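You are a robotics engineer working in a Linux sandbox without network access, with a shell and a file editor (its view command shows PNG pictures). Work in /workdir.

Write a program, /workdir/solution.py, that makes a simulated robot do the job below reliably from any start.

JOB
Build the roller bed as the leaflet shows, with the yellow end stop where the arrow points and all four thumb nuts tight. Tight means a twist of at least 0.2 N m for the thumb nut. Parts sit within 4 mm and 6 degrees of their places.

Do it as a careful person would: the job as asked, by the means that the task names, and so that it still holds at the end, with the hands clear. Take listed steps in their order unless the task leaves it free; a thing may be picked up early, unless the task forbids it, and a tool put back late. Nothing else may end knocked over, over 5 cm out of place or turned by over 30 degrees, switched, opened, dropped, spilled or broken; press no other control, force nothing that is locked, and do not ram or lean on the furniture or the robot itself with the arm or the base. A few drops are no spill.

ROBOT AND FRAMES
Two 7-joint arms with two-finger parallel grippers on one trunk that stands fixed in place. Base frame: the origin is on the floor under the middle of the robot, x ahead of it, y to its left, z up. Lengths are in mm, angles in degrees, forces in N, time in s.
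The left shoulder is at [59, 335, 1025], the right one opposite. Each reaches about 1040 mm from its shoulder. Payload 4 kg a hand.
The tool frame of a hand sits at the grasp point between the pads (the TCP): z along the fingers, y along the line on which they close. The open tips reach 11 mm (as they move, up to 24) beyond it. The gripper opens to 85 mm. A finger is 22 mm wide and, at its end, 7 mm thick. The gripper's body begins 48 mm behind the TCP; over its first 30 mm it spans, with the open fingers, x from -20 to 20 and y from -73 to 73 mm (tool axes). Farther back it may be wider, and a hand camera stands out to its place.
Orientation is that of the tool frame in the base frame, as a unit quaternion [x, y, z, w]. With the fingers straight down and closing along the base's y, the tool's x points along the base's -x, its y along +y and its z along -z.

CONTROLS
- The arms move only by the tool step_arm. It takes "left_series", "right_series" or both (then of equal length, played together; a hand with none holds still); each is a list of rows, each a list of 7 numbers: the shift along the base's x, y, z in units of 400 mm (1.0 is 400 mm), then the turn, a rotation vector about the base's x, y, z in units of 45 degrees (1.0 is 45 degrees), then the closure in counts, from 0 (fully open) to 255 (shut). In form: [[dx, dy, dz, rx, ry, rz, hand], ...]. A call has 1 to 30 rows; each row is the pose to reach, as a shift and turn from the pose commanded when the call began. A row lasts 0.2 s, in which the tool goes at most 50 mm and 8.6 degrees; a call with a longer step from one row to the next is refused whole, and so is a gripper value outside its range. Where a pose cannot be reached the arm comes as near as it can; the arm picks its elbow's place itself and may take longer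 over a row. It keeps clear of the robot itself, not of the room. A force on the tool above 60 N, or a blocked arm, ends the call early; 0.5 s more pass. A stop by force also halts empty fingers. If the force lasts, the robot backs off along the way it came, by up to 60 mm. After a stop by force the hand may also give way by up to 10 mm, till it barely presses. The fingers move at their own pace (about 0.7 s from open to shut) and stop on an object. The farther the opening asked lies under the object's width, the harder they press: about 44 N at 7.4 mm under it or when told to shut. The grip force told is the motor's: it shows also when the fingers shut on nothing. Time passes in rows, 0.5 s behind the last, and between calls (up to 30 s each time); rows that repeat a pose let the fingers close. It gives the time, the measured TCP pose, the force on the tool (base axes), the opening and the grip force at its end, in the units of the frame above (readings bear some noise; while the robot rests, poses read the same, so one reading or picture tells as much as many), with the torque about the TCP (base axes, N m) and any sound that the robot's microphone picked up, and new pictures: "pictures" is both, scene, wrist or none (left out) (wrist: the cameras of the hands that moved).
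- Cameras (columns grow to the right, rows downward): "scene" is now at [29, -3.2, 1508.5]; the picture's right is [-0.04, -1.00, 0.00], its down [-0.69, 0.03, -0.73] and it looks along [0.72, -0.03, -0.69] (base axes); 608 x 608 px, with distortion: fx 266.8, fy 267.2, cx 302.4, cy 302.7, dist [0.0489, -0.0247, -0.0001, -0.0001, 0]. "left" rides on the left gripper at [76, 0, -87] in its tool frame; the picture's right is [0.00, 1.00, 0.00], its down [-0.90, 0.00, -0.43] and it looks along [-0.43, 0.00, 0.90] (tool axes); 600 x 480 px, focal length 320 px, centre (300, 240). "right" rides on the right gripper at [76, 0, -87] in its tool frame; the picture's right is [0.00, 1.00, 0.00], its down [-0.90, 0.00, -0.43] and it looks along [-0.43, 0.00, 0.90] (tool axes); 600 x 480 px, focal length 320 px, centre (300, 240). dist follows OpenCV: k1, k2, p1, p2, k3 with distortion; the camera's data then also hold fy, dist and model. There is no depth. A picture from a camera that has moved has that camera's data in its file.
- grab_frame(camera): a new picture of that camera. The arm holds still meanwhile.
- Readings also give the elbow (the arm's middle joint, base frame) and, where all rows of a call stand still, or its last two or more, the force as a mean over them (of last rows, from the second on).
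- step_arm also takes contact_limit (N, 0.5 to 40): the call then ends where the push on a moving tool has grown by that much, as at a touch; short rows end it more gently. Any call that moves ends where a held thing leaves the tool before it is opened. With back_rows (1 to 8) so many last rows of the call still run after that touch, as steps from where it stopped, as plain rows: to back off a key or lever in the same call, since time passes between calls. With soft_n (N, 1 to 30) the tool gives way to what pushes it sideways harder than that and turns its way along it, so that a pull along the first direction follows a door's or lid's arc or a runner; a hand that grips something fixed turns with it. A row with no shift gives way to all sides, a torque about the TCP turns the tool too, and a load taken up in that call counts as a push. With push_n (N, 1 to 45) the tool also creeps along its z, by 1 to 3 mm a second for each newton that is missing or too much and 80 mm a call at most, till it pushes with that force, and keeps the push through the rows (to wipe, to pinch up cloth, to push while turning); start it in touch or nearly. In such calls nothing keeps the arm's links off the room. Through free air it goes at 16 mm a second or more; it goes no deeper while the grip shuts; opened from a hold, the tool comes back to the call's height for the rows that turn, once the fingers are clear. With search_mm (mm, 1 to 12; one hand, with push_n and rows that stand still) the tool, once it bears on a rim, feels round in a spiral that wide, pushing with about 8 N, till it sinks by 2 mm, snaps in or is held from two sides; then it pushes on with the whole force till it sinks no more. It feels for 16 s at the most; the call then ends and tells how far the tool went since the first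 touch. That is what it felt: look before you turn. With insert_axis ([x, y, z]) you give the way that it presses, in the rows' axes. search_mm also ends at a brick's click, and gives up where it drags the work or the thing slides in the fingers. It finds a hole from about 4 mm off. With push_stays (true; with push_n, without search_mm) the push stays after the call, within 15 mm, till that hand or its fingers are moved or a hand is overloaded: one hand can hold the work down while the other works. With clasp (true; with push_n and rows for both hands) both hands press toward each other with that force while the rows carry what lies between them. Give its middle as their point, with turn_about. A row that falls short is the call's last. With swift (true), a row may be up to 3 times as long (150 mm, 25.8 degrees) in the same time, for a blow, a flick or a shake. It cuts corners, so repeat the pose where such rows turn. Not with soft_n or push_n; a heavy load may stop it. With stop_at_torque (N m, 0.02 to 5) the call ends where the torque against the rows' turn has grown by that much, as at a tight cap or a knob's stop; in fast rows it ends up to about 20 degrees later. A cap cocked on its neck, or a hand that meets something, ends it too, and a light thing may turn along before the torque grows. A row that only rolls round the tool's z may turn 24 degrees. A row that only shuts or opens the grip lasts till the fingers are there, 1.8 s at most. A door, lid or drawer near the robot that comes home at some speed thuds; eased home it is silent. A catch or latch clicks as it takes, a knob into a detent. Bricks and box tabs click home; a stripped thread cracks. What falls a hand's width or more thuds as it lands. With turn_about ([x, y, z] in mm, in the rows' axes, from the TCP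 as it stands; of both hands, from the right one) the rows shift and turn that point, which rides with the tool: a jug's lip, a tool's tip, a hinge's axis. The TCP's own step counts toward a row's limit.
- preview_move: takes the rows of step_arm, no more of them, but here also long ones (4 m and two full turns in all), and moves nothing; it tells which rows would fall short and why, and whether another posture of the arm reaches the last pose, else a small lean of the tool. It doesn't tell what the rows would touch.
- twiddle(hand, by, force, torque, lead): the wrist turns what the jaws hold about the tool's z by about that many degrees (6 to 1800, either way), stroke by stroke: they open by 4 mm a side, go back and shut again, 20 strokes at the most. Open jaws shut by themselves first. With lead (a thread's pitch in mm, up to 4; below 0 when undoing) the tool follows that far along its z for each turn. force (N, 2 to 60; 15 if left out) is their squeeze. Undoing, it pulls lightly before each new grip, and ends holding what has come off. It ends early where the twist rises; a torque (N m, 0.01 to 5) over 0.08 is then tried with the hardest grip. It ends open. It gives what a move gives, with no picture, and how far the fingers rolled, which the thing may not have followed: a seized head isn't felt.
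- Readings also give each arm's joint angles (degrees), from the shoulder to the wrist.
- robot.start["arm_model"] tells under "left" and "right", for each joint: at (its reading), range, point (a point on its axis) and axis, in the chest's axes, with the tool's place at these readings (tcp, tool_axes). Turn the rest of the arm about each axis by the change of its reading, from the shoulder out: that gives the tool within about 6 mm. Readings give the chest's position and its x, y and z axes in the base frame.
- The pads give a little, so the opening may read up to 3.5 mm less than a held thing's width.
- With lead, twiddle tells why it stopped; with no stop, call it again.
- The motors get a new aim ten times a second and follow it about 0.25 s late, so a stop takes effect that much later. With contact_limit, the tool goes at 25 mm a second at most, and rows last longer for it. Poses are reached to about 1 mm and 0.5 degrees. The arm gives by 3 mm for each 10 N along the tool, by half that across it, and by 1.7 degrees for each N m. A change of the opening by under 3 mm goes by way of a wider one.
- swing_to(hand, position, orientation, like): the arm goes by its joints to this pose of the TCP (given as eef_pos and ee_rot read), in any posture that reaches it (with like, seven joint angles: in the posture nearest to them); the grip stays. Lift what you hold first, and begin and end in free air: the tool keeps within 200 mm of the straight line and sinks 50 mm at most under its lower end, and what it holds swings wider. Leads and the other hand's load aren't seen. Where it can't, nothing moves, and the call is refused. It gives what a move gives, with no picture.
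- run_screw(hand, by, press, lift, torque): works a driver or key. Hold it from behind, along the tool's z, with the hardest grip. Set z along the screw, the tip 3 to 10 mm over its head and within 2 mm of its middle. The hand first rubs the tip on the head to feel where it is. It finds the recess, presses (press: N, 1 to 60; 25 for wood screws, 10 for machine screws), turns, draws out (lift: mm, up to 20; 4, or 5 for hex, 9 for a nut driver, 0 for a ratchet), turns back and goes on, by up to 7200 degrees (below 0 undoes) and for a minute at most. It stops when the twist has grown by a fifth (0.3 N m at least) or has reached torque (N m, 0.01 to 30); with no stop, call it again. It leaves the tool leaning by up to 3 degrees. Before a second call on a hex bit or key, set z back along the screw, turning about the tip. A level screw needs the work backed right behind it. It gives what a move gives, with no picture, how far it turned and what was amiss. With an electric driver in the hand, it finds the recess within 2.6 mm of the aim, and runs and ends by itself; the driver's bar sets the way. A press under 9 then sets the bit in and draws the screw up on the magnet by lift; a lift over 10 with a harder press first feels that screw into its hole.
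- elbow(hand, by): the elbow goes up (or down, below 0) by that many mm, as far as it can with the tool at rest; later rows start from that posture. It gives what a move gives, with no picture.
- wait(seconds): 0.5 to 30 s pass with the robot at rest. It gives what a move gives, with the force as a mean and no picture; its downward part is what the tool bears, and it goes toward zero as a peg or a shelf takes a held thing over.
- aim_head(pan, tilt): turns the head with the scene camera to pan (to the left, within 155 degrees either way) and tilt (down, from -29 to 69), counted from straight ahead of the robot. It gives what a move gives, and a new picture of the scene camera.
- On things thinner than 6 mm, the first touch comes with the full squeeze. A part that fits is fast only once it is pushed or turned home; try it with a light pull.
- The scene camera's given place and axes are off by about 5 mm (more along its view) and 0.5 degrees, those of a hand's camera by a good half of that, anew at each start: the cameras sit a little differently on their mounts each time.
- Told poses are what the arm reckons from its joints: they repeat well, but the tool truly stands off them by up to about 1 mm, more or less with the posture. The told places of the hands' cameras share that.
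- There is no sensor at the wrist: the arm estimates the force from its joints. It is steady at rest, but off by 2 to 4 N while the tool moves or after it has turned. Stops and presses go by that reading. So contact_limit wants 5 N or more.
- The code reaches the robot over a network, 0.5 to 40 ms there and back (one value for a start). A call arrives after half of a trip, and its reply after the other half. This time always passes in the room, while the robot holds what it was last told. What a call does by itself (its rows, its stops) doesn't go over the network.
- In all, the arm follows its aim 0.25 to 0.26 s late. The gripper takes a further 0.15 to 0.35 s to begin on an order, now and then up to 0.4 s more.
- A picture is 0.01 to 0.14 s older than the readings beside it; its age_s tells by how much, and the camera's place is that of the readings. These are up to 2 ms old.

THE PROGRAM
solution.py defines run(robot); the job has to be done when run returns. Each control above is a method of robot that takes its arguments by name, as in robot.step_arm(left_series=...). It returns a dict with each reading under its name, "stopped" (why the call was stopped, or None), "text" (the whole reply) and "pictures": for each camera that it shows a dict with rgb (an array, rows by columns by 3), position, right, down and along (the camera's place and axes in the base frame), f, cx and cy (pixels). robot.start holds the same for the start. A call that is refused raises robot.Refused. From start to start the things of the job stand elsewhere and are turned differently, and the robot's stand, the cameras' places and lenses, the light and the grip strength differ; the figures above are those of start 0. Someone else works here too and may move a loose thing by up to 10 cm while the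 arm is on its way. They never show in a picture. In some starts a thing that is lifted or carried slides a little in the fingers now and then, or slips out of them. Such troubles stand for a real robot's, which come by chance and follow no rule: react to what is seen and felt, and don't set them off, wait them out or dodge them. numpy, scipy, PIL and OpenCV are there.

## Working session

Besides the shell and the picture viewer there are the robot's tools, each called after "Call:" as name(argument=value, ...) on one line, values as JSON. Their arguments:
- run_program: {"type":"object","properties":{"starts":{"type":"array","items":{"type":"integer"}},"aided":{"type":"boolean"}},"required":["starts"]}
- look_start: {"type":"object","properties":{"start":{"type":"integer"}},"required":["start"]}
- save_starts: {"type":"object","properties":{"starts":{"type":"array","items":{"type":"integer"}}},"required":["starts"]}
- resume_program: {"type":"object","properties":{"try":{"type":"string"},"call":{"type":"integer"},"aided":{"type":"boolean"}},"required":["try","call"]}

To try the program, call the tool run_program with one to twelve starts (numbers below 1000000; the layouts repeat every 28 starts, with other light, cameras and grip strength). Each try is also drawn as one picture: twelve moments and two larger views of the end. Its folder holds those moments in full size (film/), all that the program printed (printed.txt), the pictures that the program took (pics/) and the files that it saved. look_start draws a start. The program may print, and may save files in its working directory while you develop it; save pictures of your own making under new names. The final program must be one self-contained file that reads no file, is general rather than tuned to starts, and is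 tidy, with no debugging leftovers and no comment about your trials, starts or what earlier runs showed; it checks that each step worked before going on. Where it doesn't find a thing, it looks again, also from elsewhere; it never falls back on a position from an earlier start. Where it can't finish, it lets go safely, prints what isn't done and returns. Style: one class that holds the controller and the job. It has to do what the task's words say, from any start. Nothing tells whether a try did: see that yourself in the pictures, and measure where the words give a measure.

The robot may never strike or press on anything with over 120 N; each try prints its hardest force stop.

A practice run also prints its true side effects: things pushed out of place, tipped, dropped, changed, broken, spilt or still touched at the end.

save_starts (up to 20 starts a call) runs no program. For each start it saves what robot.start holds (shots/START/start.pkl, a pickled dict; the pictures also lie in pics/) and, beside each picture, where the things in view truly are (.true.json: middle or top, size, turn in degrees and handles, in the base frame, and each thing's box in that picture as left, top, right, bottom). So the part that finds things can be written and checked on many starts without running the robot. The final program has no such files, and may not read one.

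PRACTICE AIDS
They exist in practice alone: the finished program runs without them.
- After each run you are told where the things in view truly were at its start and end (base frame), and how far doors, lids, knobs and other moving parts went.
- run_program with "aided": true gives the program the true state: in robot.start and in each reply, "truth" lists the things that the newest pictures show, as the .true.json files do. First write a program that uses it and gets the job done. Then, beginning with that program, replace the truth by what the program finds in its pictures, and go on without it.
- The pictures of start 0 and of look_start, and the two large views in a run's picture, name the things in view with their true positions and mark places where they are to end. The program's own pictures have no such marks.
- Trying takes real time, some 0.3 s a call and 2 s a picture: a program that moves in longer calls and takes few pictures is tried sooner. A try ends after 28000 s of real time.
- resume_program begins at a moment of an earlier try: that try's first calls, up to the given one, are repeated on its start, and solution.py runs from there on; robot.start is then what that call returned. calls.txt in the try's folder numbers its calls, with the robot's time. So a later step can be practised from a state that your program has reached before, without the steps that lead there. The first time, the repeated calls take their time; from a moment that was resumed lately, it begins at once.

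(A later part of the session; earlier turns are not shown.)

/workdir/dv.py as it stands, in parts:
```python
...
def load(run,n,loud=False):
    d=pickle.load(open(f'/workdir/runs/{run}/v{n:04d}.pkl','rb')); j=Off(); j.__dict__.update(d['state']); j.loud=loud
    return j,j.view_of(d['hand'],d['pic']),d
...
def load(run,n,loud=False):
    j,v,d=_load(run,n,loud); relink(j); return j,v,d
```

View /workdir/pics/m.png

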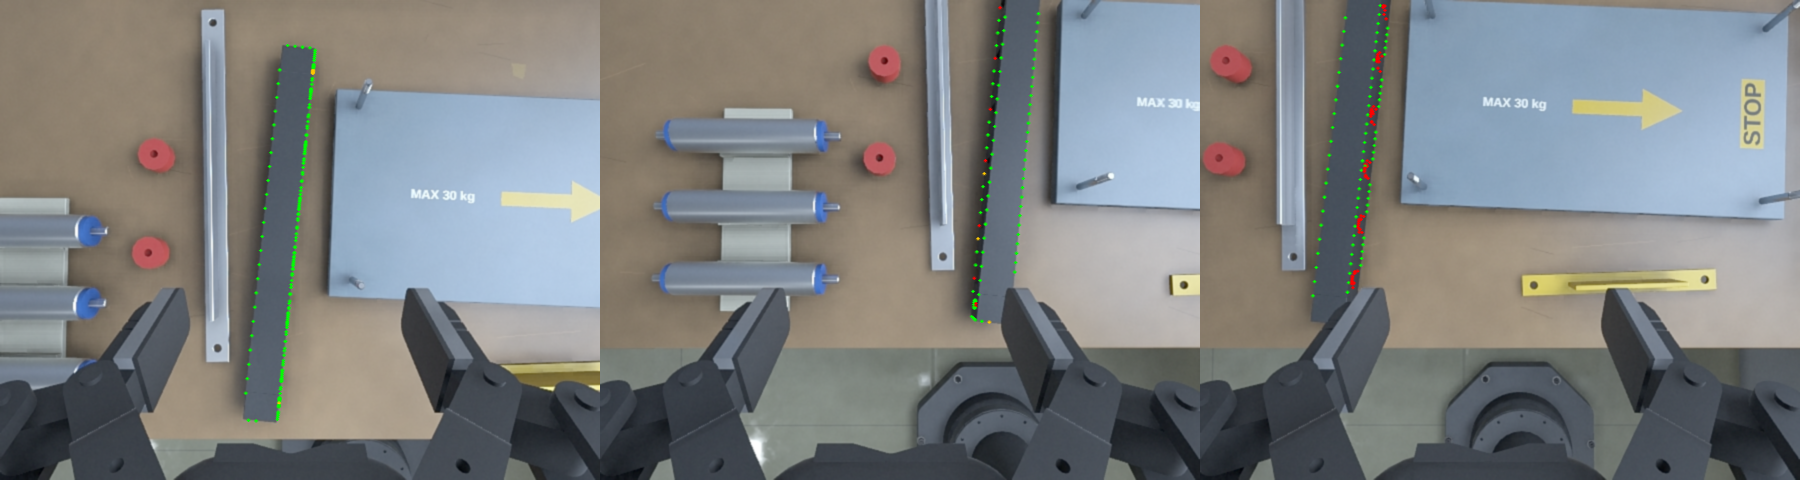

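```bash
cd /workdir && grep -E '^(5[3-9]|6[0-4]) t.* move' runs/022_start2/log.txt | grep ' l ' | sed -E 's/ F\[[^]]*\] T\[[^]]*\]//; s/  */ /g' | cut -c1-260; python3 - <<'E'
import pickle
a=pickle.load(open('/workdir/shots/1/start.pkl','rb'))['arm_model']
print({k:(v if k in('range',) else None) for k,v in a['left'].items()} if 'range' in a['left'] else [ (j['range']) for j in a['left']['joints']])
E
P='DROP|TIDY|RECOV|SETBACK|examine|TRUTH|plan'; for s in 3 4; do echo == $s; W=130 ./lg 022_start$s 0 999 "$P" | sed 's/ t[0-9]* / /' | grep -v 'plan$' | uniq | head -42;  done
```

```text
53 t102 move | l [700.4 67.3 976. 0.4 0. ] e[ 0. -1. -0.5 0.1 0.3 0.1] w19.6 J[2, 54, -5, 52, -42, 75, 6]
54 t105 move | l [700.6 24.7 933.7 0.4 0. ] e[-0.1 -0.1 -0. 0.1 0.3 0.1] w19.6 J[5, 56, -6, 54, -43, 69, 7]
60 t115 move | l [650. 24.7 840.8 -94.7 0. ] e[ 30.4 1.2 60.2 62.6 -0.5 -29.4] w4.0 J[14, 78, 2, 2, -31, 108, 11]
61 t117 move | l [680.4 25.9 946. -32. -0.5] e[ -2.5 -0.3 -22.6 0.1 -0.4 0.1] w4.0 J[14, 76, 12, 1, -42, 109, 10]
62 t118 move | l [650. 25.9 845.6 -94.7 0. ] e[ 25.1 0.3 71.7 59.7 -1.3 -27.9] w4.0 J[15, 76, 13, 2, -41, 109, 13]
63 t125 move | l [675.1 26.2 769.6 -34.9 -1.3] e[-0.4 -0.3 18.2 0. 0. 0. ] w4.0 J[17, 76, 13, 26, -39, 89, 27] STOP stopped in row 30 (left hand): the force on the tool changed by as much as was asked; the commanded pose now lies on the row's line, as far alon
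{'at': None, 'range': [[-175.0, 175.0], [-126.0, 126.0], [-175.0, 175.0], [2.0, 145.0], [-175.0, 175.0], [-117.0, 117.0], [-175.0, 175.0]], 'point': None, 'axis': None, 'slides': None, 'tcp': None, 'tool_axes': None}
== 3
11 plan nut right 20 0.0 [830. -364. 774. -1. -20. 180.] [830. -364. 774. -1. -20. 180.]
18 DROP nut 0 60 25
44 examine nut [857. -337.] 0.94 [880.2 -351.5 752.9 -91.8 89.9 176.9]
44 TRUTH nut [880.0, -342.0, 752.0] -179.0 90 [735.0, 770.0]
44 TIDY nut [880. -352. 753. -92. 90. 177.]
44 SETBACK a part is out of the hands' reach
55 TIDY nut [880. -351. 753. -92. 90. 178.]
55 SETBACK a part is out of the hands' reach
64 TIDY nut [880. -351. 753. -92. 90. 178.]
64 SETBACK a part is out of the hands' reach
64 plan nut left 27 0.0 [770. 295. 774. -15. -30. 180.] [770. 291. 774. 15. -30. 180.]
71 DROP nut 0 60 60
96 examine nut [865. -331.] 0.6 [889.9 -339.4 756.7 -93.2 -2.4 179.8]
96 TRUTH nut [880.0, -342.0, 752.0] -179.0 90 [735.0, 770.0]
96 TIDY nut [881. -351. 753. -92. 90. 178.]
96 SETBACK a part is out of the hands' reach
107 TIDY nut [880. -351. 753. -92. 90. 176.]
107 SETBACK a part is out of the hands' reach
116 TIDY nut [880. -351. 753. -92. 90. 178.]
116 SETBACK a part is out of the hands' reach
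116 plan nut left 31 0.0 [859. 291. 774. -3. -25. 180.] [859. 291. 774. -3. -25. 180.]
123 DROP nut 0 65 110
149 examine nut [684. -169.] 0.21 [687.9 -167.5 755.5 80.4 0.3 185.6]
149 TRUTH nut [756.0, -356.0, 749.0] 4.0 0 [740.0, 758.0]
155 examine nut [890. -339.] 0.21 [931.2 -309.1 787.2 -142.5 8.8 6.3]
155 TRUTH nut [880.0, -342.0, 752.0] -179.0 90 [735.0, 770.0]
162 examine nut [557. 345.] 0.17 [544.4 380.4 795.4 168.9 84.7 0.8]
162 TRUTH nut [756.0, -356.0, 749.0] 4.0 0 [740.0, 758.0]
172 examine nut [941. -110.] 0.39 [922.6 -114.2 787.3 -93.3 0.7 167.8]
172 TRUTH nut [880.0, -342.0, 752.0] -179.0 90 [735.0, 770.0]
178 examine nut [910. -129.] 0.4 [922.2 -114.5 787.4 -92.9 -3.3 168.1]
178 TRUTH nut [880.0, -342.0, 752.0] -179.0 90 [735.0, 770.0]
184 SETBACK the left hand didn't get where it was sent
205 examine nut [865. -335.] 0.52 [896.3 -340.2 741.5 -175.1 37.3 4.6]
205 TRUTH nut [880.0, -342.0, 752.0] -179.0 90 [735.0, 770.0]
205 TIDY nut [880. -351. 753. -92. 90. 177.]
205 SETBACK a part is out of the hands' reach
216 TIDY nut [880. -351. 753. -92. 90. 176.]
216 SETBACK a part is out of the hands' reach
216 plan nut right 25 0.0 [751. -354. 774. -15. -25. 180.] [751. -354. 774. -15. -25. 180.]
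223 DROP nut 0 45 10
248 examine nut [736. -351.] 0.95 [740.2 -352.7 758. 180. 0.1 179.9]
== 4
11 plan rail left 17 0.0 [718. 181. 773. 3. -15. 180.] [665. -36. 785. -79. -15. 180.]
18 DROP rail 0 0 65
45 examine rail [663. -40.] 0.87 [663.4 -40.7 752.1 -79.3 -0.1 0.2]
45 TRUTH rail [663.0, -41.0, 766.0] -79.0 0 [752.0, 780.0]
45 TIDY rail [663. -41. 752. -79. -0. 0.]
45 plan rail left 16 0.0 [662. -37. 785. -79. -15. 180.] [668. 178. 773. 3. -15. 180.]
61 RECOVERED []
61 plan roller left 21 0.0 [687. 423. 775. -72. -0. 180.] [650. 230. 774. -90. 0. 180.]
68 DROP roller 0 0 60
94 examine roller [750. 290.] 0.64 [746.7 287.2 763.7 -73.8 -6.3 0. ]
94 TRUTH roller [746.0, 288.0, 766.0] -74.0 35 [732.0, 800.0]
104 examine nut [769. 300.] 0.91 [768.1 300.1 740.8 -163.3 -0.8 0.5]
104 TRUTH nut [769.0, 300.0, 749.0] -13.0 0 [740.0, 758.0]
104 TIDY roller [747. 287. 764. -74. -6. 0.]
104 plan roller left 37 0.0 [746. 289. 785. -74. -6. 180.] [687. 424. 781. -73. -0. 180.]
119 TIDY nut [768. 300. 741. -163. -1. 1.]
119 plan nut left 17 0.0 [766. 301. 774. -13. -10. 179.] [747. 301. 773. -3. -10. 180.]
133 RECOVERED []
133 plan keeper right 14 0.0 [712. -292. 773. 3. -20. 180.] [732. -122. 784. -39. -20. 180.]
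141 DROP keeper 0 0 65
168 examine keeper [709. -111.] 0.84 [708.9 -111.5 758.5 -39.6 -3.7 2.8]
168 TRUTH keeper [708.0, -112.0, 770.0] -40.0 5 [748.0, 791.0]
168 TIDY keeper [709. -111. 758. -40. -4. 3.]
168 plan keeper right 14 0.0 [721. -124. 792. -41. -24. 183.] [713. -304. 772. 3. -20. 180.]
183 RECOVERED []
```

```bash
cd /workdir && ls && wc -l src/*.py && cat mk.sh && cat src/a_models.py
```

```text
dv.py
lay.py
lg
lib0.py
meas.py
mk.sh
mont.py
pics
runs
shots
show.py
solution.py
src
src_v1
src_v2
start0
t1.py
t10.py
t11.py
t12.py
t13.py
t14.py
t15.py
t16.py
t17.py
t2.py
t3.py
t4.py
t5.py
t6.py
t7.py
t8.py
t9.py
vis.py
  327 src/a_models.py
  317 src/b_vision.py
  666 src/c_job.py
   56 src/dev.py
   31 src/script.py
   31 src/script_job.py
 1428 total
cd /workdir; cat src/a_models.py src/b_vision.py src/c_job.py src/dev.py src/script.py > solution.py; python3 -c "import ast;ast.parse(open('solution.py').read())"
"""Builds the roller bed: rails, rollers, keeper strips, end stop and thumb nuts, in the leaflet's order.

Parts are found and measured by fitting their edges to the pictures of the hand cameras.
Poses are 4 x 4 matrices, lengths in mm, angles in degrees. A part's frame lies in the middle
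of its underside (a roller's on its axis), with x along its length and z up.
"""
from contextlib import suppress
from itertools import product
from types import SimpleNamespace

import cv2
import numpy as np
from numpy.linalg import inv, norm
from scipy.linalg import block_diag
from scipy.spatial.transform import Rotation

HANDS = {"left": 1, "right": -1}
SIGNS = (1, -1)
TABLE = 740.0                         # height of the work table
PLATE, RAIL, STRIP = 12.0, 28.0, 4.0  # heights of the base plate, a rail, and the strip of a keeper or stop
STUD_X, STUD_Y = 145.0, 75.0
STUDS = np.array([(x, s * STUD_Y, top) for x, top in ((STUD_X, 57), (-STUD_X, 53)) for s in SIGNS])  # their tips
PITCH = 1.0                           # of the thread, which reaches from a stud's tip down to the rail's top
NUT_RUN = 6.0                         # how far a nut runs down from where it rests on the stud's tip
NOTCHES = (np.arange(6) - 2.5) * 48.0
ROLLER_RADIUS = 14.0
NUT = 26.0                            # across its knob
AXLE_HEIGHT = 34.0                    # of a roller that lies in its notches


# ---------------------------------------------------------------- poses

def pose(x=0.0, y=0.0, z=0.0, yaw=0.0, pitch=0.0, roll=0.0):
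    matrix = np.eye(4)
    matrix[:3, :3] = Rotation.from_euler("ZYX", [yaw, pitch, roll], degrees=True).as_matrix()
    matrix[:3, 3] = x, y, z
    return matrix


def tool_pose(x, y, z, yaw=0.0, lean=0.0):
    """Fingers down, the camera on the side that yaw points to, the fingers leaning toward that side."""
    return pose(x, y, z, yaw, -lean, 180)


def figures(tool):
    """The arguments of pose() for a tool that points downward."""
    yaw, pitch, roll = Rotation.from_matrix(tool[:3, :3]).as_euler("ZYX", degrees=True)
    return np.array([*tool[:3, 3], yaw, pitch, roll % 360])


def raised(matrix, height):
    return pose(z=height) @ matrix


def nudge(step):
    """The pose of a shift and a rotation vector."""
    matrix = pose(*step[:3])
    matrix[:3, :3] = Rotation.from_rotvec(step[3:], degrees=True).as_matrix()
    return matrix


def offset(start, end):
    """Shift and rotation vector from one pose to another, in the axes of the first."""
    change = inv(start) @ end
    return np.r_[change[:3, 3], Rotation.from_matrix(change[:3, :3]).as_rotvec(degrees=True)]


def carry(matrix, points):
    return points @ matrix[:3, :3].T + matrix[:3, 3]


def heading(matrix):
    return np.degrees(np.arctan2(matrix[1, 0], matrix[0, 0]))


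def level(matrix):
    """The pose that lies flat on the table under this one."""
    return pose(*matrix[:2, 3], TABLE, heading(matrix))


def cheapest(options, surcharge):
    """Of pairs of cost and option, the cheapest once its surcharge is added; the option is None if all are hopeless."""
    best = HOPELESS, None
    for cost, option in sorted(options, key=lambda pair: pair[0]):
        if cost < best[0]:
            best = min(best, (cost + surcharge(option), option), key=lambda pair: pair[0])
    return best


# ---------------------------------------------------------------- shapes
# An edge sample is a row of point, direction and radius. With a radius it stands for the
# outline of a cylinder round that point. A solid is convex, given as 14 bounding planes.

def line(start, end, count, radius=0.0):
    start, along = np.array(start, float), np.subtract(end, start)
    share = 0.05 + 0.9 * (np.arange(count) + 0.5) / count
    return np.c_[start + share[:, None] * along, np.tile([*along / norm(along), radius], (count, 1))]


def path(corners, z, spacing):
    return np.vstack([line([*a, z], [*b, z], max(2, round(norm(np.subtract(b, a)) / spacing)))
                      for a, b in zip(corners, corners[1:])])


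def rectangle(half_x, half_y, z, long_count, short_count, x=0.0):
    return np.vstack([side for s in SIGNS for side in (
        line([x - half_x, s * half_y, z], [x + half_x, s * half_y, z], long_count),
        line([x + s * half_x, -half_y, z], [x + s * half_x, half_y, z], short_count))])


def ring(centre, radius, count, axis=2):
    turn = np.arange(count) * 2 * np.pi / count
    u, v = np.delete(np.eye(3), axis, 0)
    cos, sin = np.cos(turn)[:, None], np.sin(turn)[:, None]
    return np.c_[centre + radius * (cos * u + sin * v), cos * v - sin * u, np.zeros(count)]


def rod(start, end, radius, count):
    return np.vstack([line(start, end, count, s * radius) for s in SIGNS])


def block(corner, opposite):
    low, high = np.minimum(corner, opposite), np.maximum(corner, opposite)
    return np.resize(np.r_[np.c_[np.eye(3), -high], np.c_[-np.eye(3), low]], (14, 4))


def drum(start, end, radius):
    along = np.subtract(end, start) / norm(np.subtract(end, start))
    sides = ring(np.zeros(3), 1.0, 12, np.argmax(abs(along)))[:, :3]
    return np.r_[np.c_[sides, -sides @ start - 0.96 * radius], [[*along, -along @ end], [*-along, along @ start]]]


def shape(edges, solids, colour=None, paint=()):
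    """A part's model; skin is points on its surface, and at the paint points it shows the colour."""
    edges = np.vstack(edges)
    eyes = 1e5 * np.array([[1, 1, 0], [1, -1, 0], [1, 1, 1], [1, 1, -1], [0, 0.01, 1]])
    skin = np.unique(np.vstack([outline(edges, eye) for eye in eyes]).round(1), axis=0)
    return SimpleNamespace(edges=edges, solids=np.array(solids), skin=skin, colour=colour,
                           paint=np.reshape(paint, (-1, 3)).astype(float))


def base_shape():
    arrow = [(-20, -6), (40, -6), (40, -18), (75, 0), (40, 18), (40, 6), (-20, 6), (-20, -6)]
    print_height = PLATE + 0.65
    edges = [rectangle(164.8, 89.7, PLATE - 0.15, 40, 24), path(arrow, print_height, 5),
             rectangle(10, 30, print_height, 4, 10, x=135)]
    edges += [rod([x, y, PLATE], [x, y, top - 1], 3, 7) for x, y, top in STUDS]
    studs = [drum([x, y, PLATE], [x, y, top - 1], 3) for x, y, top in STUDS]
    return shape(edges, [block([-164.8, -89.7, 0], [164.8, 89.7, PLATE - 0.15])] + studs)


def rail_shape():
    """The notches are open toward +y."""
    edges = [rectangle(157, 10, 0, 24, 4), line([-157, -10, RAIL], [157, -10, RAIL], 36)]
    solids = [block([-157, -10, 0], [157, 10, RAIL - 9]), block([-157, -10, 0], [157, -4, RAIL])]
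    for start, end in zip([-164, *NOTCHES], [*NOTCHES, 164]):
        edges += [line([start + 7, 10, RAIL], [end - 7, 10, RAIL], 5)]
        solids += [block([start + 7, -4, 0], [end - 7, 10, RAIL])]
    for s in SIGNS:
        edges += [ring([s * STUD_X, 0, RAIL], 3.5, 10), line([s * 157, -10, RAIL], [s * 157, 10, RAIL], 6)]
        edges += [line([x + s * half, -4, z], [x + s * half, 8, z], 2)
                  for x in NOTCHES for half, z in ((7, RAIL), (4.5, RAIL - 2.5))]
        edges += [line([x + s * 4.5, 10, RAIL - 9], [x + s * 4.5, 10, RAIL - 2.5], 2) for x in NOTCHES]
        edges += [ring([s * STUD_X, 0, 0], 3.5, 10)] + [line([s * 157, y, 0], [s * 157, y, RAIL], 4) for y in (-10, 10)]
    edges += [line([x - 4.5, y, z], [x + 4.5, y, z], count) for x in NOTCHES for y, z, count in ((-4, RAIL, 5), (10, RAIL - 9, 2))]
    return shape(edges, solids)


def strip_shape(length, width, hole, fin, height, colour=None):
    """A flat strip with a hole at each end and a fin along its middle; sizes are from the middle."""
    edges = [rectangle(length, width, STRIP, round(length / 4), 6), rectangle(length, width, 0, round(length / 8), 3),
             rectangle(fin, 2, height, round(fin / 5), 2)]
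    edges += [ring([s * hole, 0, z], 3.5, 12) for s in SIGNS for z in (0, STRIP)]
    edges += [line([s * fin, y, STRIP], [s * fin, y, height], 4) for s in SIGNS for y in (-2, 2)]
    solids = [block([-length, -width, 0], [length, width, STRIP]), block([-fin, -2, STRIP], [fin, 2, height])]
    return shape(edges, solids, colour, [(x, s * 6, STRIP) for x in np.linspace(-hole, hole, 7) for s in SIGNS])


def roller_shape():
    edges = [rod([-58, 0, 0], [58, 0, 0], ROLLER_RADIUS, 14)]
    for s in SIGNS:
        edges += [ring([s * 59.9, 0, 0], 12.85, 20, 0), ring([s * 63.8, 0, 0], 12.4, 20, 0),
                  ring([s * 77, 0, 0], 2.85, 6, 0), rod([s * 66, 0, 0], [s * 77, 0, 0], 2.85, 4)]
    solids = [drum([-x, 0, 0], [x, 0, 0], radius) for x, radius in ((59, ROLLER_RADIUS), (63.8, 12.4), (77, 2.85))]
    return shape(edges, solids, "blue", [(s * 62, y, np.sqrt(156 - y * y)) for s in SIGNS for y in (-8, 0, 8)])


def nut_shape():
    edges = [ring([0, 0, 18], 13.2, 24), ring([0, 0, 7], 13.2, 24), ring([0, 0, 18], 3.1, 10),
             rod([0, 0, 8], [0, 0, 17], 13.2, 3), ring([0, 0, 0], 7, 16), ring([0, 0, 0], 3.1, 10),
             rod([0, 0, 0], [0, 0, 6], 7, 2)]
    solids = [drum([0, 0, 7], [0, 0, 18], 13.2), drum([0, 0, 0], [0, 0, 7], 7)]
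    return shape(edges, solids, "red", ring([0, 0, 18], 9, 8)[:, :3])


def fingertip(opening):
    """How far the fingers reach beyond the TCP."""
    return 24.2 - 13.0 * ((opening - 8.0) / 77.0) ** 2


def gripper_solids(opening):
    gap, tip = opening / 2, fingertip(opening)
    solids = [block([-13, -45, -80], [13, 45, -48]), block([-38, -45, -160], [38, 45, -72])]
    for s in SIGNS:
        solids += [block([-11, s * gap, tip - 20], [11, s * (gap + 7.5), tip]),
                   block([-11, s * gap, tip - 40], [11, s * (gap + 14), tip - 18]),
                   block([-20, s * min(gap, 22), -60], [20, s * (gap + 30), tip - 38]),
                   block([-20, s * 20, -110], [20, s * (55 + gap / 2.3), -40])]
    return np.array(solids)


def outline(edges, eye):
    """The points of edge samples, those of cylinders as the eye sees them."""
    points, along, radius = edges[:, :3], edges[:, 3:6], edges[:, 6:]
    toward = np.cross(along, np.cross(eye - points, along))
    distance = norm(toward, axis=1, keepdims=True) + 1e-6
    sine = np.minimum(abs(radius) / distance, 1)
    return points + (abs(radius) * sine * toward + radius * np.sqrt(1 - sine ** 2) * np.cross(along, toward)) / distance


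def hidden(points, eye, solids):
    """Which points a solid hides from the eye."""
    depth = solids[..., :3] @ points.T + solids[..., 3:] + 0.2
    change = solids[..., :3] @ (eye - points).T + 1e-9
    crossing = -depth / change
    enter = np.where(change < 0, crossing, 0).max(1)
    leave = np.where(change > 0, crossing, 1).min(1)
    return (np.maximum(enter, 0) < np.minimum(leave, 1)).any(0)


def distances(points, solids):
    """About how far each point lies outside the nearest solid."""
    return (solids[..., :3] @ points.T + solids[..., 3:]).max(1).min(0)


# ---------------------------------------------------------------- the kit

def grasps_on(width, floors, shifts=(0,), leans=(0, 10, 20, 30), sways=(0, 3, -3, 6, -6), frame=pose()):
    """Grasps from above on a part that lies with the z of this frame upward, the best first.

    floors: how low the fingertips go; shifts: where along the part; leans: of the fingers;
    sways: how far off centre they may come down in a tight spot."""
    bite, grasps = 8.0, []
    for yaw, (i, shift), (j, lean), (k, floor) in product((0, 180), *map(enumerate, (shifts, leans, floors))):
        height = floor + bite * np.cos(np.radians(lean)) + 11 * abs(np.sin(np.radians(lean)))
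        tool = frame @ pose(yaw=yaw) @ tool_pose(shift, 0, height, lean=lean) @ pose(z=bite - fingertip(width))
        grasps.append(SimpleNamespace(pose=tool, width=width, sways=sways, dislike=8 * i + 3 * j + 8 * k))
    return grasps


def posture(grasps, turns=(0,), ground=pose(), frame=None):
    """A way for a part to lie. ground: the table's frame in the part's; turns: yaws that leave it lying
    the same; frame: the one whose z points to the hand that grasps it."""
    return SimpleNamespace(grasps=grasps, turns=[pose(yaw=yaw) for yaw in turns], resting=inv(ground),
                           frame=ground if frame is None else frame)


def rail_postures():
    sides = [(RAIL, pose(0, -s * 10, RAIL / 2, roll=-s * 90)) for s in SIGNS] + [(20, pose(z=RAIL, roll=180))]
    return [posture(grasps_on(20, (7, 15), (0, -48, 48), (15, 20, 25, 10, 5, 0, 30)))] + [
        posture(grasps_on(width, (4, 10), (-48, 0, 48), (10, 0, 20, 30, 40), frame=side), ground=side) for width, side in sides]


def strip_postures(grasps, width, height, shift):
    """A keeper or stop stands on its strip, or has fallen on its side and is pinched by the strip's upper edge."""
    roll, edge = -90 - np.degrees(np.arctan2(width - 2, height - STRIP)), pose(z=STRIP / 2, roll=-90)
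    return [posture(grasps, (0, 180)), posture(grasps_on(STRIP, (3,), (-shift, shift), frame=edge),
                                               ground=pose(0, -width, STRIP, roll=roll), frame=edge)]


def nut_postures():
    """A nut stands on its collar, leans, lies on its rim or is upside down; a fallen one is pinched from any side."""
    pinches = [SimpleNamespace(pose=pose(z=11, pitch=pitch) @ tool_pose(0, 0, fingertip(NUT) - 4.5, yaw), width=NUT,
                               sways=(0, 3, -3), dislike=0) for pitch in range(5, 360, 10) for yaw in (0, 180)]
    round_turns = range(0, 360, 30)
    return [posture(grasps_on(NUT, (8,), leans=(0, 10, 20, 25, 30, 35)), round_turns),
            posture(pinches, ground=pose(10, 0, 3.4, pitch=-48)), posture(pinches, ground=pose(13, 0, 12.5, pitch=-90)),
            posture(pinches, round_turns, pose(z=18, pitch=180))]


def kind(model, slots, postures, rest=0.0, hover=0.0, proof=0.5):
    """slots: where such parts belong on the base; postures: upright first; rest: the height at which one is laid out;
    hover: how far over its slot it is lined up; proof: how well a picture must agree with its pose."""
    return SimpleNamespace(**locals())


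KINDS = {  # in the leaflet's order
    "base": kind(base_shape(), [pose()], [posture([])]),
    "rail": kind(rail_shape(), [pose(0, -STUD_Y, PLATE), pose(0, STUD_Y, PLATE, 180)], rail_postures(), hover=50),
    "roller": kind(roller_shape(), [pose(x, 0, AXLE_HEIGHT, 90) for x in NOTCHES],
                   [posture(grasps_on(28, (-7, -4, -1.5), (0, 15, -15), sways=(0, 4, -4, 8, -8, 12, -12)), (0, 180),
                            pose(z=-ROLLER_RADIUS))], rest=4.8, hover=22, proof=0.35),
    "keeper": kind(strip_shape(157, 10, STUD_X, 118, 22), [pose(0, s * STUD_Y, PLATE + RAIL) for s in SIGNS],
                   strip_postures(grasps_on(4, (6,), (25, 40, 10, -20), (20, 25, 15, 30, 10, 0)), 10, 22, 35), hover=22),
    "stop": kind(strip_shape(85, 9, STUD_Y, 45, 32, "yellow"), [pose(STUD_X, 0, PLATE + RAIL + STRIP, 90)],
                 strip_postures(grasps_on(4, (12,), (0, 20, -20)), 9, 32, 45), hover=18),
    "nut": kind(nut_shape(), [pose(x, y, top - 3) for x, y, top in STUDS], nut_postures(), hover=9),
}
ROLLER_REST = np.array([block([-35, -35, -20], [35, 35, -5])])  # the piece of its rest under a roller that is laid out
TABLE_EDGES = np.array([block([0, -999, 0], [490, 999, 999])] + [block([0, s * 585, 0], [999, s * 999, 999]) for s in SIGNS])
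NOWHERE = np.array([block([0, 0, 0], [1, 1, 1])])
CAMERA_BODY = np.array([block([30, -25, -130], [100, 25, -70])])  # in the tool's frame
SHOULDER = np.array([60.0, 330.0, 1025.0])       # the left one
UPPER_ARM, FOREARM, WRIST = 420.8, 314.4, 309.5  # lengths; the last is from the wrist to the TCP
EASY_REACH, FULL_REACH = 695.0, 728.0            # from the shoulder to the wrist

LOOK = 130.0                                     # a part is looked at from so far over its grasp
LANE = 650.0                                     # parts are carried at least so far ahead, clear of the table's edge
MEETING = (680.0, 0.0, TABLE + 170)              # where one hand passes a bar to the other
LOOKOUTS = ((530, 270, 370), (680, 150, 290), (600, 420, 290))  # ahead, aside and over the table
HOPELESS = 1000.0                                # the cost of what is out of the question
PATIENCE = 6                                     # setbacks in a row before the job is given up
STROKE = 168                                     # the turn that a nut gets with one grip
WRIST_FRICTION = 0.14                            # N m that a torque reading may be too high
TIGHT, FIRM = 0.2, 0.35                          # N m: the least twist of a nut, and the one aimed at

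# How far each figure of a pose (shift, turn) may be off when it is fitted to a picture.
LYING = np.array([30, 30, 0.4, 0.05, 0.05, 15])
STEADY = np.array([1, 1, 0.4, 0.05, 0.05, 0.2])
FALLEN = np.array([30, 30, 20, 15, 15, 15])
HELD = np.array([8, 1.5, 3, 0.3, 4, 1])
MOUNT = np.array([2.5, 2.5, 4, 0.4, 0.4, 0.4])
TOLD = np.array([0.4, 0.4, 0.4, 0.06, 0.06, 0.06])

# How a part may have slid between the pads (along them, toward the tips, and tilted), the least first.
SLIDES = [pose(x, 0, z + 14, pitch=tilt) @ pose(z=-14) for x, z, tilt in sorted(
    product((0, 6, -6, 14, -14), (0, 5, -4), (0, 3, -3, 8, -8, 15, -15)), key=norm)]
```

```bash
cd /workdir && cat src/b_vision.py
```

```text
class RollerBedBuilder:
    def __init__(self, robot):
        self.robot = robot
        self.reading = robot.start
        self.aim = {hand: self.measured(hand) for hand in HANDS}
        self.opening = dict.fromkeys(HANDS, 85.0)
        self.held = dict.fromkeys(HANDS)
        self.mounts = {hand: SimpleNamespace(pose=np.eye(4)) for hand in HANDS}
        self.parts = []      # the base, with all that is built onto it, and the loose parts
        self.base = None
        self.seated = []     # names and slots of what is built onto the base
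        self.laid_out = []   # names and poses of the parts as they were first found
        self.slides = 0      # of the base
        self.setbacks = 0    # since a part was last built in
        self.open_slots = {name: list(KINDS[name].slots) for name in KINDS if name != "base"}

    # ------------------------------------------------------------ measuring in pictures

    def view_of(self, hand, picture):
        camera = pose(*picture["position"])
        camera[:3, :3] = Rotation.from_matrix(np.c_[picture["right"], picture["down"], picture["along"]]).as_matrix()
        image = cv2.GaussianBlur((np.asarray(picture["rgb"], np.float32) / 255) ** 0.7, (0, 0), 0.7)
        red, green, blue = np.log(image + 0.02).transpose(2, 0, 1)
        tints = {"red": np.minimum(red + blue - 2 * green - 0.15, red - blue) / 0.2,
                 "yellow": (2 * green - red - blue - 0.05) / 0.15, "blue": (blue - red - 0.25) / 0.15}
        return SimpleNamespace(
            pose=camera, mount=self.mounts[hand], tool=self.measured(hand),
            opening=self.reading[hand + "_width"], held=self.held[hand],
            image=image, tints={name: cv2.dilate(np.clip(tint, 0, 1), None) for name, tint in tints.items()},
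            grain=np.median(norm(np.diff(image, axis=1), axis=2)), focal=picture["f"],
            centre=np.array([picture["cx"], picture["cy"]]) - 0.5)

    def look(self, hand):
        view = self.view_of(hand, self.robot.grab_frame(camera=hand)["pictures"][hand])
        if self.held[hand]:
            self.held[hand].pose = view.tool @ self.held[hand].grip
        return view

    @staticmethod
    def pixels(view, points):
        seen = carry(inv(view.pose @ view.mount.pose), points)
        return (seen[..., :2] / np.maximum(seen[..., 2:], 1) * view.focal + view.centre).astype(np.float32)

    def others(self, part):
        return [other for other in self.parts if other is not part]

    def in_sight(self, view, part, points):
        """Which of these points of a part are in the picture, with nothing in front of them."""
        points = carry(part.pose, points)
        inside = (abs(self.pixels(view, points) - view.centre) < view.centre - 5).all(1)
        margin = np.array([0, 0, 0, 1.5])
        solids = [part.model.solids @ inv(part.pose), (gripper_solids(view.opening) - margin) @ inv(view.tool)]
        solids += [(other.model.solids - margin * (other is view.held)) @ inv(other.pose) for other in self.others(part)]
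        inside[inside] = ~hidden(points[inside], (view.pose @ view.mount.pose)[:3, 3], np.vstack(solids))
        return inside

    def visible_edges(self, view, part):
        eye = (inv(part.pose) @ view.pose @ view.mount.pose)[:3, 3]
        return part.model.edges[self.in_sight(view, part, outline(part.model.edges, eye))]

    def match(self, view, part, edges, reach):
        """Looks across each edge sample for the edge in the picture, within reach pixels.

        Gives how far off it lies, how clear it is (0 to 1), and how a step of the part and a step
        of the camera would move the sample."""
        placed = inv(view.pose @ view.mount.pose) @ part.pose
        points = outline(edges, inv(placed)[:3, 3])
        seen = carry(placed, points)
        plane = np.cross(seen, edges[:, 3:6] @ placed[:3, :3].T)
        plane /= norm(plane[:, :2], axis=1, keepdims=True) + 1e-9
        across = plane[:, None, None, :2]
        steps = np.arange(-reach - 1, reach + 1.01, 0.5)
        grid = (self.pixels(view, carry(part.pose, points))[:, None, None] + steps[:, None, None] * across
                + np.array([[-1], [0], [1]]) * across[..., ::-1] * [1, -1])
        profile = cv2.remap(view.image, grid.reshape(len(edges), -1, 2).astype(np.float32), None, cv2.INTER_LINEAR,
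                            borderMode=cv2.BORDER_REPLICATE).reshape(len(edges), -1, 3, 3).mean(2)
        slope = norm(profile[:, 2:] - profile[:, :-2], axis=2)
        before, middle, after, steps = slope[:, :-2], slope[:, 1:-1], slope[:, 2:], steps[2:-2]
        peaks = middle * (middle >= before) * (middle > after)
        best = np.arange(len(edges)), (np.sqrt(peaks) * np.exp(-(steps / reach) ** 2)).argmax(1)
        bend = np.minimum(before[best] - 2 * middle[best] + after[best], -1e-6)
        miss = steps[best[1]] + np.clip(0.25 * (before[best] - after[best]) / bend, -0.5, 0.5)
        pull = plane * view.focal / seen[:, 2:]
        part_pull = pull @ placed[:3, :3]
        return SimpleNamespace(miss=miss, clear=np.clip((peaks[best] - 0.003 - view.grain) / 0.025, 0, 1),
                               by_part=np.c_[part_pull, np.radians(np.cross(points, part_pull))],
                               by_camera=-np.c_[pull, np.radians(np.cross(seen, pull))])

    def fit(self, views, loose, reaches=(6, 4, 3, 2, 2)):
        """Adjusts the poses of parts, camera mounts or views till the parts' edges meet those in the pictures.

        loose pairs each of these things with how far its pose may be off."""
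        column = {id(thing): slice(6 * i, 6 * i + 6) for i, (thing, _) in enumerate(loose)}
        first = [thing.pose for thing, _ in loose]
        axes = block_diag(*[thing.posture.frame[:3, :3] if hasattr(thing, "model") else np.eye(3)
                            for thing, _ in loose for _ in ("shift", "turn")])
        stiffness = axes * np.concatenate([slack for _, slack in loose]) ** -2.0 @ axes.T
        sightings = [(view, part, self.visible_edges(view, part))
                     for view in views for part, _ in loose if hasattr(part, "model")]
        for reach in reaches:
            normal = stiffness.copy()
            drive = stiffness @ np.concatenate([offset(thing.pose, was) for (thing, _), was in zip(loose, first)])
            for view, part, edges in sightings:
                if len(edges) < 5:
                    continue
                found = self.match(view, part, edges, reach)
                weight = found.clear / (1 + (found.miss / (0.25 * reach)) ** 2) * 5 / reach ** 2
                effect = np.zeros((len(edges), len(drive)))
                effect[:, column[id(part)]] = found.by_part
                for thing in (view, view.mount):
                    if id(thing) in column:
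                        effect[:, column[id(thing)]] = found.by_camera
                normal += effect.T @ (effect * weight[:, None])
                drive += effect.T @ (weight * found.miss)
            step = np.linalg.solve(normal, drive)
            for thing, _ in loose:
                thing.pose = thing.pose @ nudge(step[column[id(thing)]])

    def edges_met(self, view, part):
        """A part's visible edge samples, and how surely the picture has an edge at each."""
        edges = self.visible_edges(view, part)
        if len(edges) < 10:
            return edges, np.zeros(len(edges))
        found = self.match(view, part, edges, 2)
        return edges, (abs(found.miss) < 1.2) * np.minimum(2 * found.clear, 1)

    def agreement(self, view, part):
        """How well the picture bears out a part's pose, 0 to 1: by its lengthwise edges, its other edges and its colour."""
        edges, met = self.edges_met(view, part)
        lengthwise = abs(edges[:, 3]) > 0.8
        score = np.sqrt(np.prod([met[group].sum() / (group.sum() + 1) for group in (lengthwise, ~lengthwise)]))
        if part.model.colour:
            spots = self.pixels(view, carry(part.pose, part.model.paint))
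            tint = cv2.remap(view.tints[part.model.colour], spots[None], None, cv2.INTER_LINEAR)
            score *= min(1.0, 0.4 + 2 * tint.mean())
        return score

    # ------------------------------------------------------------ finding parts

    def unexplained(self, view):
        """A mask that hides the edges of the known parts in a picture."""
        mask = np.ones(view.image.shape[:2], np.uint8)
        for part in self.parts:
            edges = self.visible_edges(view, part)
            points = outline(edges, (inv(part.pose) @ view.pose @ view.mount.pose)[:3, 3])
            strokes = np.stack([points + s * 5 * edges[:, 3:6] for s in SIGNS], 1)
            cv2.polylines(mask, list(self.pixels(view, carry(part.pose, strokes)).round().astype(np.int32)), False, 0, 3)
        return mask.astype(np.float32)

    def likely_poses(self, view, model, resting, mask, middle, span, count):
        """Where, within span of a middle, the outline of a part that rests so best matches the picture."""
        cell, bins = 2.0, 12
        above = carry(inv(resting), np.array([0, 0, 1e5]))
        points, along = outline(model.edges, above), model.edges[:, 3:6] @ resting[:3, :3].T
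        keep = ~hidden(points, above, model.solids) & (abs(along[:, 2]) < 0.5)
        lengthwise = abs(model.edges[keep, 3]) > 0.8
        weights = 1 / np.where(lengthwise, lengthwise.sum(), (~lengthwise).sum())
        weights /= weights.sum()
        bearings = np.degrees(np.arctan2(along[keep, 1], along[keep, 0]))
        points = carry(resting, points[keep])
        size = norm(points[:, :2], axis=1).max()
        rim, inner = int(size / cell) + 2, int(span / cell)
        axis = np.arange(-inner - rim, inner + rim + 1) * cell

        def from_above(image, height):
            grid = np.stack(np.broadcast_arrays(middle[0] + axis[:, None], middle[1] + axis, height), -1)
            return cv2.remap(image, self.pixels(view, grid), None, cv2.INTER_LINEAR, borderMode=cv2.BORDER_REPLICATE)

        def edge_maps(height):
            flat = from_above(view.image, height)
            by_x, by_y = cv2.Sobel(flat, -1, 0, 1, scale=0.125), cv2.Sobel(flat, -1, 1, 0, scale=0.125)
            slopes = [norm(by_y * np.cos(a) - by_x * np.sin(a), axis=2)
                      for a in np.linspace(0, np.pi, bins, endpoint=False, dtype=np.float32)]
            fresh = from_above(mask, height)
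            return [cv2.dilate(np.clip((slopes[i] - 2 * slopes[i - bins // 2] - 0.004) / 0.03, 0, 1) * fresh, None)
                    for i in range(bins)]

        def gather(maps, places, yaw, shares):
            total = np.zeros((2 * inner + 1,) * 2, np.float32)
            cells = np.rint(carry(pose(yaw=yaw), places)[:, :2] / cell).astype(int) + rim
            for image, (i, j), share in zip(maps, cells, shares):
                total += float(share) * image[i:i + len(total), j:j + len(total)]
            return total

        levels = np.round(points[:, 2] / 4)
        answers = {level: edge_maps(points[levels == level, 2].mean()) for level in set(levels)}
        paint = carry(resting, model.paint)
        tint = cv2.dilate(from_above(view.tints[model.colour], paint[:, 2].mean()), None) if model.colour else None
        best, best_yaw = np.zeros((2, 2 * inner + 1, 2 * inner + 1), np.float32)
        for yaw in np.arange(0, 360, np.degrees(2.5 * cell / size)):
            ways = np.rint((bearings + yaw) / 180 * bins).astype(int) % bins
            score = gather([answers[level][way] for level, way in zip(levels, ways)], points, yaw, weights)
            if model.colour:
                score *= 0.5 + gather([tint] * len(paint), paint, yaw, [0.5 / len(paint)] * len(paint))
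            best_yaw[score > best] = yaw
            np.maximum(best, score, out=best)
        best = cv2.GaussianBlur(best, (0, 0), 0.6)
        for _ in range(count):
            i, j = np.unravel_index(best.argmax(), best.shape)
            yield pose(middle[0] + axis[rim + i], middle[1] + axis[rim + j], 0, best_yaw[i, j]) @ resting
            best[max(i - 4, 0):i + 5, max(j - 4, 0):j + 5] = 0

    def mind_notches(self, view, part):
        """Turns the pose of a rail round if the picture shows the notches on its other side."""
        if part.posture is not KINDS["rail"].postures[0]:
            return
        spots = np.array([[x + dx, s * 7.0, RAIL] for s in SIGNS for x in NOTCHES for dx in (-13, 0, 13)])
        colours = cv2.remap(view.image, self.pixels(view, carry(part.pose, spots))[None], None, cv2.INTER_LINEAR)
        before, notch, after = colours.reshape(2, 6, 3, 3).transpose(2, 0, 1, 3)
        shown = self.in_sight(view, part, spots).reshape(2, 6, 3).all((0, 2))
        open_side, closed_side = norm(before + after - 2 * notch, axis=2) @ shown
        self.note("notches", round(open_side, 2), round(closed_side, 2), shown.sum())
        if closed_side > open_side:
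            part.pose = part.pose @ pose(yaw=180)

    def overlaps(self, part):
        """Whether a part would take up room that a known one has."""
        points = carry(part.pose, part.model.edges[:, :3])
        solids = np.vstack([other.model.solids @ inv(other.pose) for other in self.others(part)] + [NOWHERE])
        return np.mean(distances(points, solids) < 4) > 0.3

    def spot(self, views, name, middle, span, heights, slack, count):
        """Parts of a kind that the first picture may show, in any of the postures, each fitted to all pictures.

        heights pairs each posture with a height to lie at."""
        model, mask = KINDS[name].model, self.unexplained(views[0])
        reaches = (4, 3, 3, 2, 2) if len(views) == 1 else (12, 8, 6, 4, 3, 2, 2)
        for lie, height in heights:
            for guess in self.likely_poses(views[0], model, raised(lie.resting, TABLE + height), mask, middle, span, count):
                for yaw in (0, 180) if name in ("base", "rail") else (0,):
                    part = SimpleNamespace(name=name, model=model, posture=lie, stray=False,
                                           pose=guess @ lie.frame @ pose(yaw=yaw) @ inv(lie.frame))
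                    self.fit(views, [(part, slack)], reaches)
                    self.mind_notches(views[0], part)
                    yield part

    def survey(self, views):
        """Adds the parts that the pictures show as they are laid out."""
        for name in ("base", "nut", "stop", "keeper", "rail", "roller"):
            upright, rest = KINDS[name].postures[0], KINDS[name].rest
            found = [(self.agreement(view, part), part) for view in views if self.missing(name) for part in self.spot(
                [view], name, view.pose[:2, 3] + [170, 0], 270, [(upright, rest)], LYING * [1, 1, 8, 1, 1, 1], 6)]
            for score, part in sorted(found, key=lambda entry: -entry[0]):
                part.pose = raised(level(part.pose) @ upright.resting, rest)
                if score > 0.55 and self.missing(name) and not self.overlaps(part):
                    self.note("search", name, round(score, 2), part.pose[:3, 3].round(1), round(heading(part.pose), 1), self.missing(name))
                    self.parts.append(part)

    def suspects(self, views, name, middle, span, count):
        """Fallen or moved parts that the pictures may show, each with the weight of the unexplained edges that speak for it."""
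        masks = [self.unexplained(view) for view in views]
        heights = product(KINDS[name].postures, (0, 14, 30, 48))
        for part in self.spot(views, name, middle, span, heights, FALLEN if len(views) > 1 else FALLEN / 4, count):
            weight = 0.0
            for view, mask in zip(views, masks):
                edges, met = self.edges_met(view, part)
                points = outline(edges, (inv(part.pose) @ view.pose @ view.mount.pose)[:3, 3])
                columns, rows = self.pixels(view, carry(part.pose, points)).round().astype(int).T
                weight += (met - 0.4) @ mask[rows, columns]
            proof = np.mean([self.agreement(view, part) for view in views])
            lowest = carry(part.pose, part.model.skin)[:, 2].min()
            if weight > 0 and TABLE - 6 < lowest < TABLE + 80 and abs(part.pose[1, 3]) < 580:
                yield weight * proof, proof, part

    def loose(self, name):
        return [part for part in self.parts if part.name == name]

    def missing(self, name):
        return (1 if name == "base" else len(self.open_slots[name])) - len(self.loose(name))

    def calibrate(self, views):
        """Finds how the cameras sit on the hands, from the parts seen from above and from two sides."""
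        parts = [(part, LYING * [1, 1, 0.2, 0.2, 0.2, 1]) for part in self.parts]
        mounts = [(mount, MOUNT) for mount in self.mounts.values()]
        self.fit(views, parts + mounts, (6, 6, 4, 3, 2))
        for yaw in (-70, 70):
            views += self.side_views(yaw)
            self.fit(views, parts + mounts + [(view, TOLD) for view in views], (8, 6, 4, 3, 2, 2))
            self.note("mounts", *[offset(np.eye(4), m.pose).round(2) for m in self.mounts.values()])

    def side_views(self, yaw):
        self.move({hand: tool_pose(650, self.base.pose[1, 3] + side * 155, TABLE + 150, yaw)
                   for hand, side in HANDS.items()})
        return [self.look(hand) for hand in HANDS]

    def measure(self, view, part, slack, reaches=(5, 4, 3, 2, 2), guesses=()):
        """Fits one part to a picture; if the picture doesn't bear it out, the part keeps its pose."""
        was = best = part.pose
        top = KINDS[part.name].proof
        for count, guess in enumerate([was, *guesses]):
            part.pose = guess
            self.fit([view], [(part, slack)], reaches)
            score = self.agreement(view, part) - (count > 0) * (0.04 + 0.008 * norm(offset(was, guess)))
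            if score > top:
                top, best = score, part.pose
            if top > 0.75:
                break
        part.pose = best
        self.note("measure", part.name, round(top, 2), count, offset(was, part.pose).round(2), view=view, part=part)
        return best is not was

    def track_base(self, view):
        """Corrects the base's pose by a close picture, which may show little of it."""
        was = level(self.base.pose)
        fits = []
        for slack, reaches in ((STEADY, (4, 3, 2, 2)), (LYING, (12, 8, 6, 4, 3, 2))):
            self.base.pose = was
            self.fit([view], [(self.base, slack)], reaches)
            _, met = self.edges_met(view, self.base)
            fits.append(((met.sum() + 5) / (len(met) + 5) - 0.1 * len(fits), self.base.pose))
        share, self.base.pose = max(fits, key=lambda entry: entry[0])
        self.note("base", len(met), np.round([f[0] for f in fits], 2), offset(was, self.base.pose).round(2))
        if share < 0.4:
            self.base.pose = was
            raise RuntimeError("the base isn't where it was")
```

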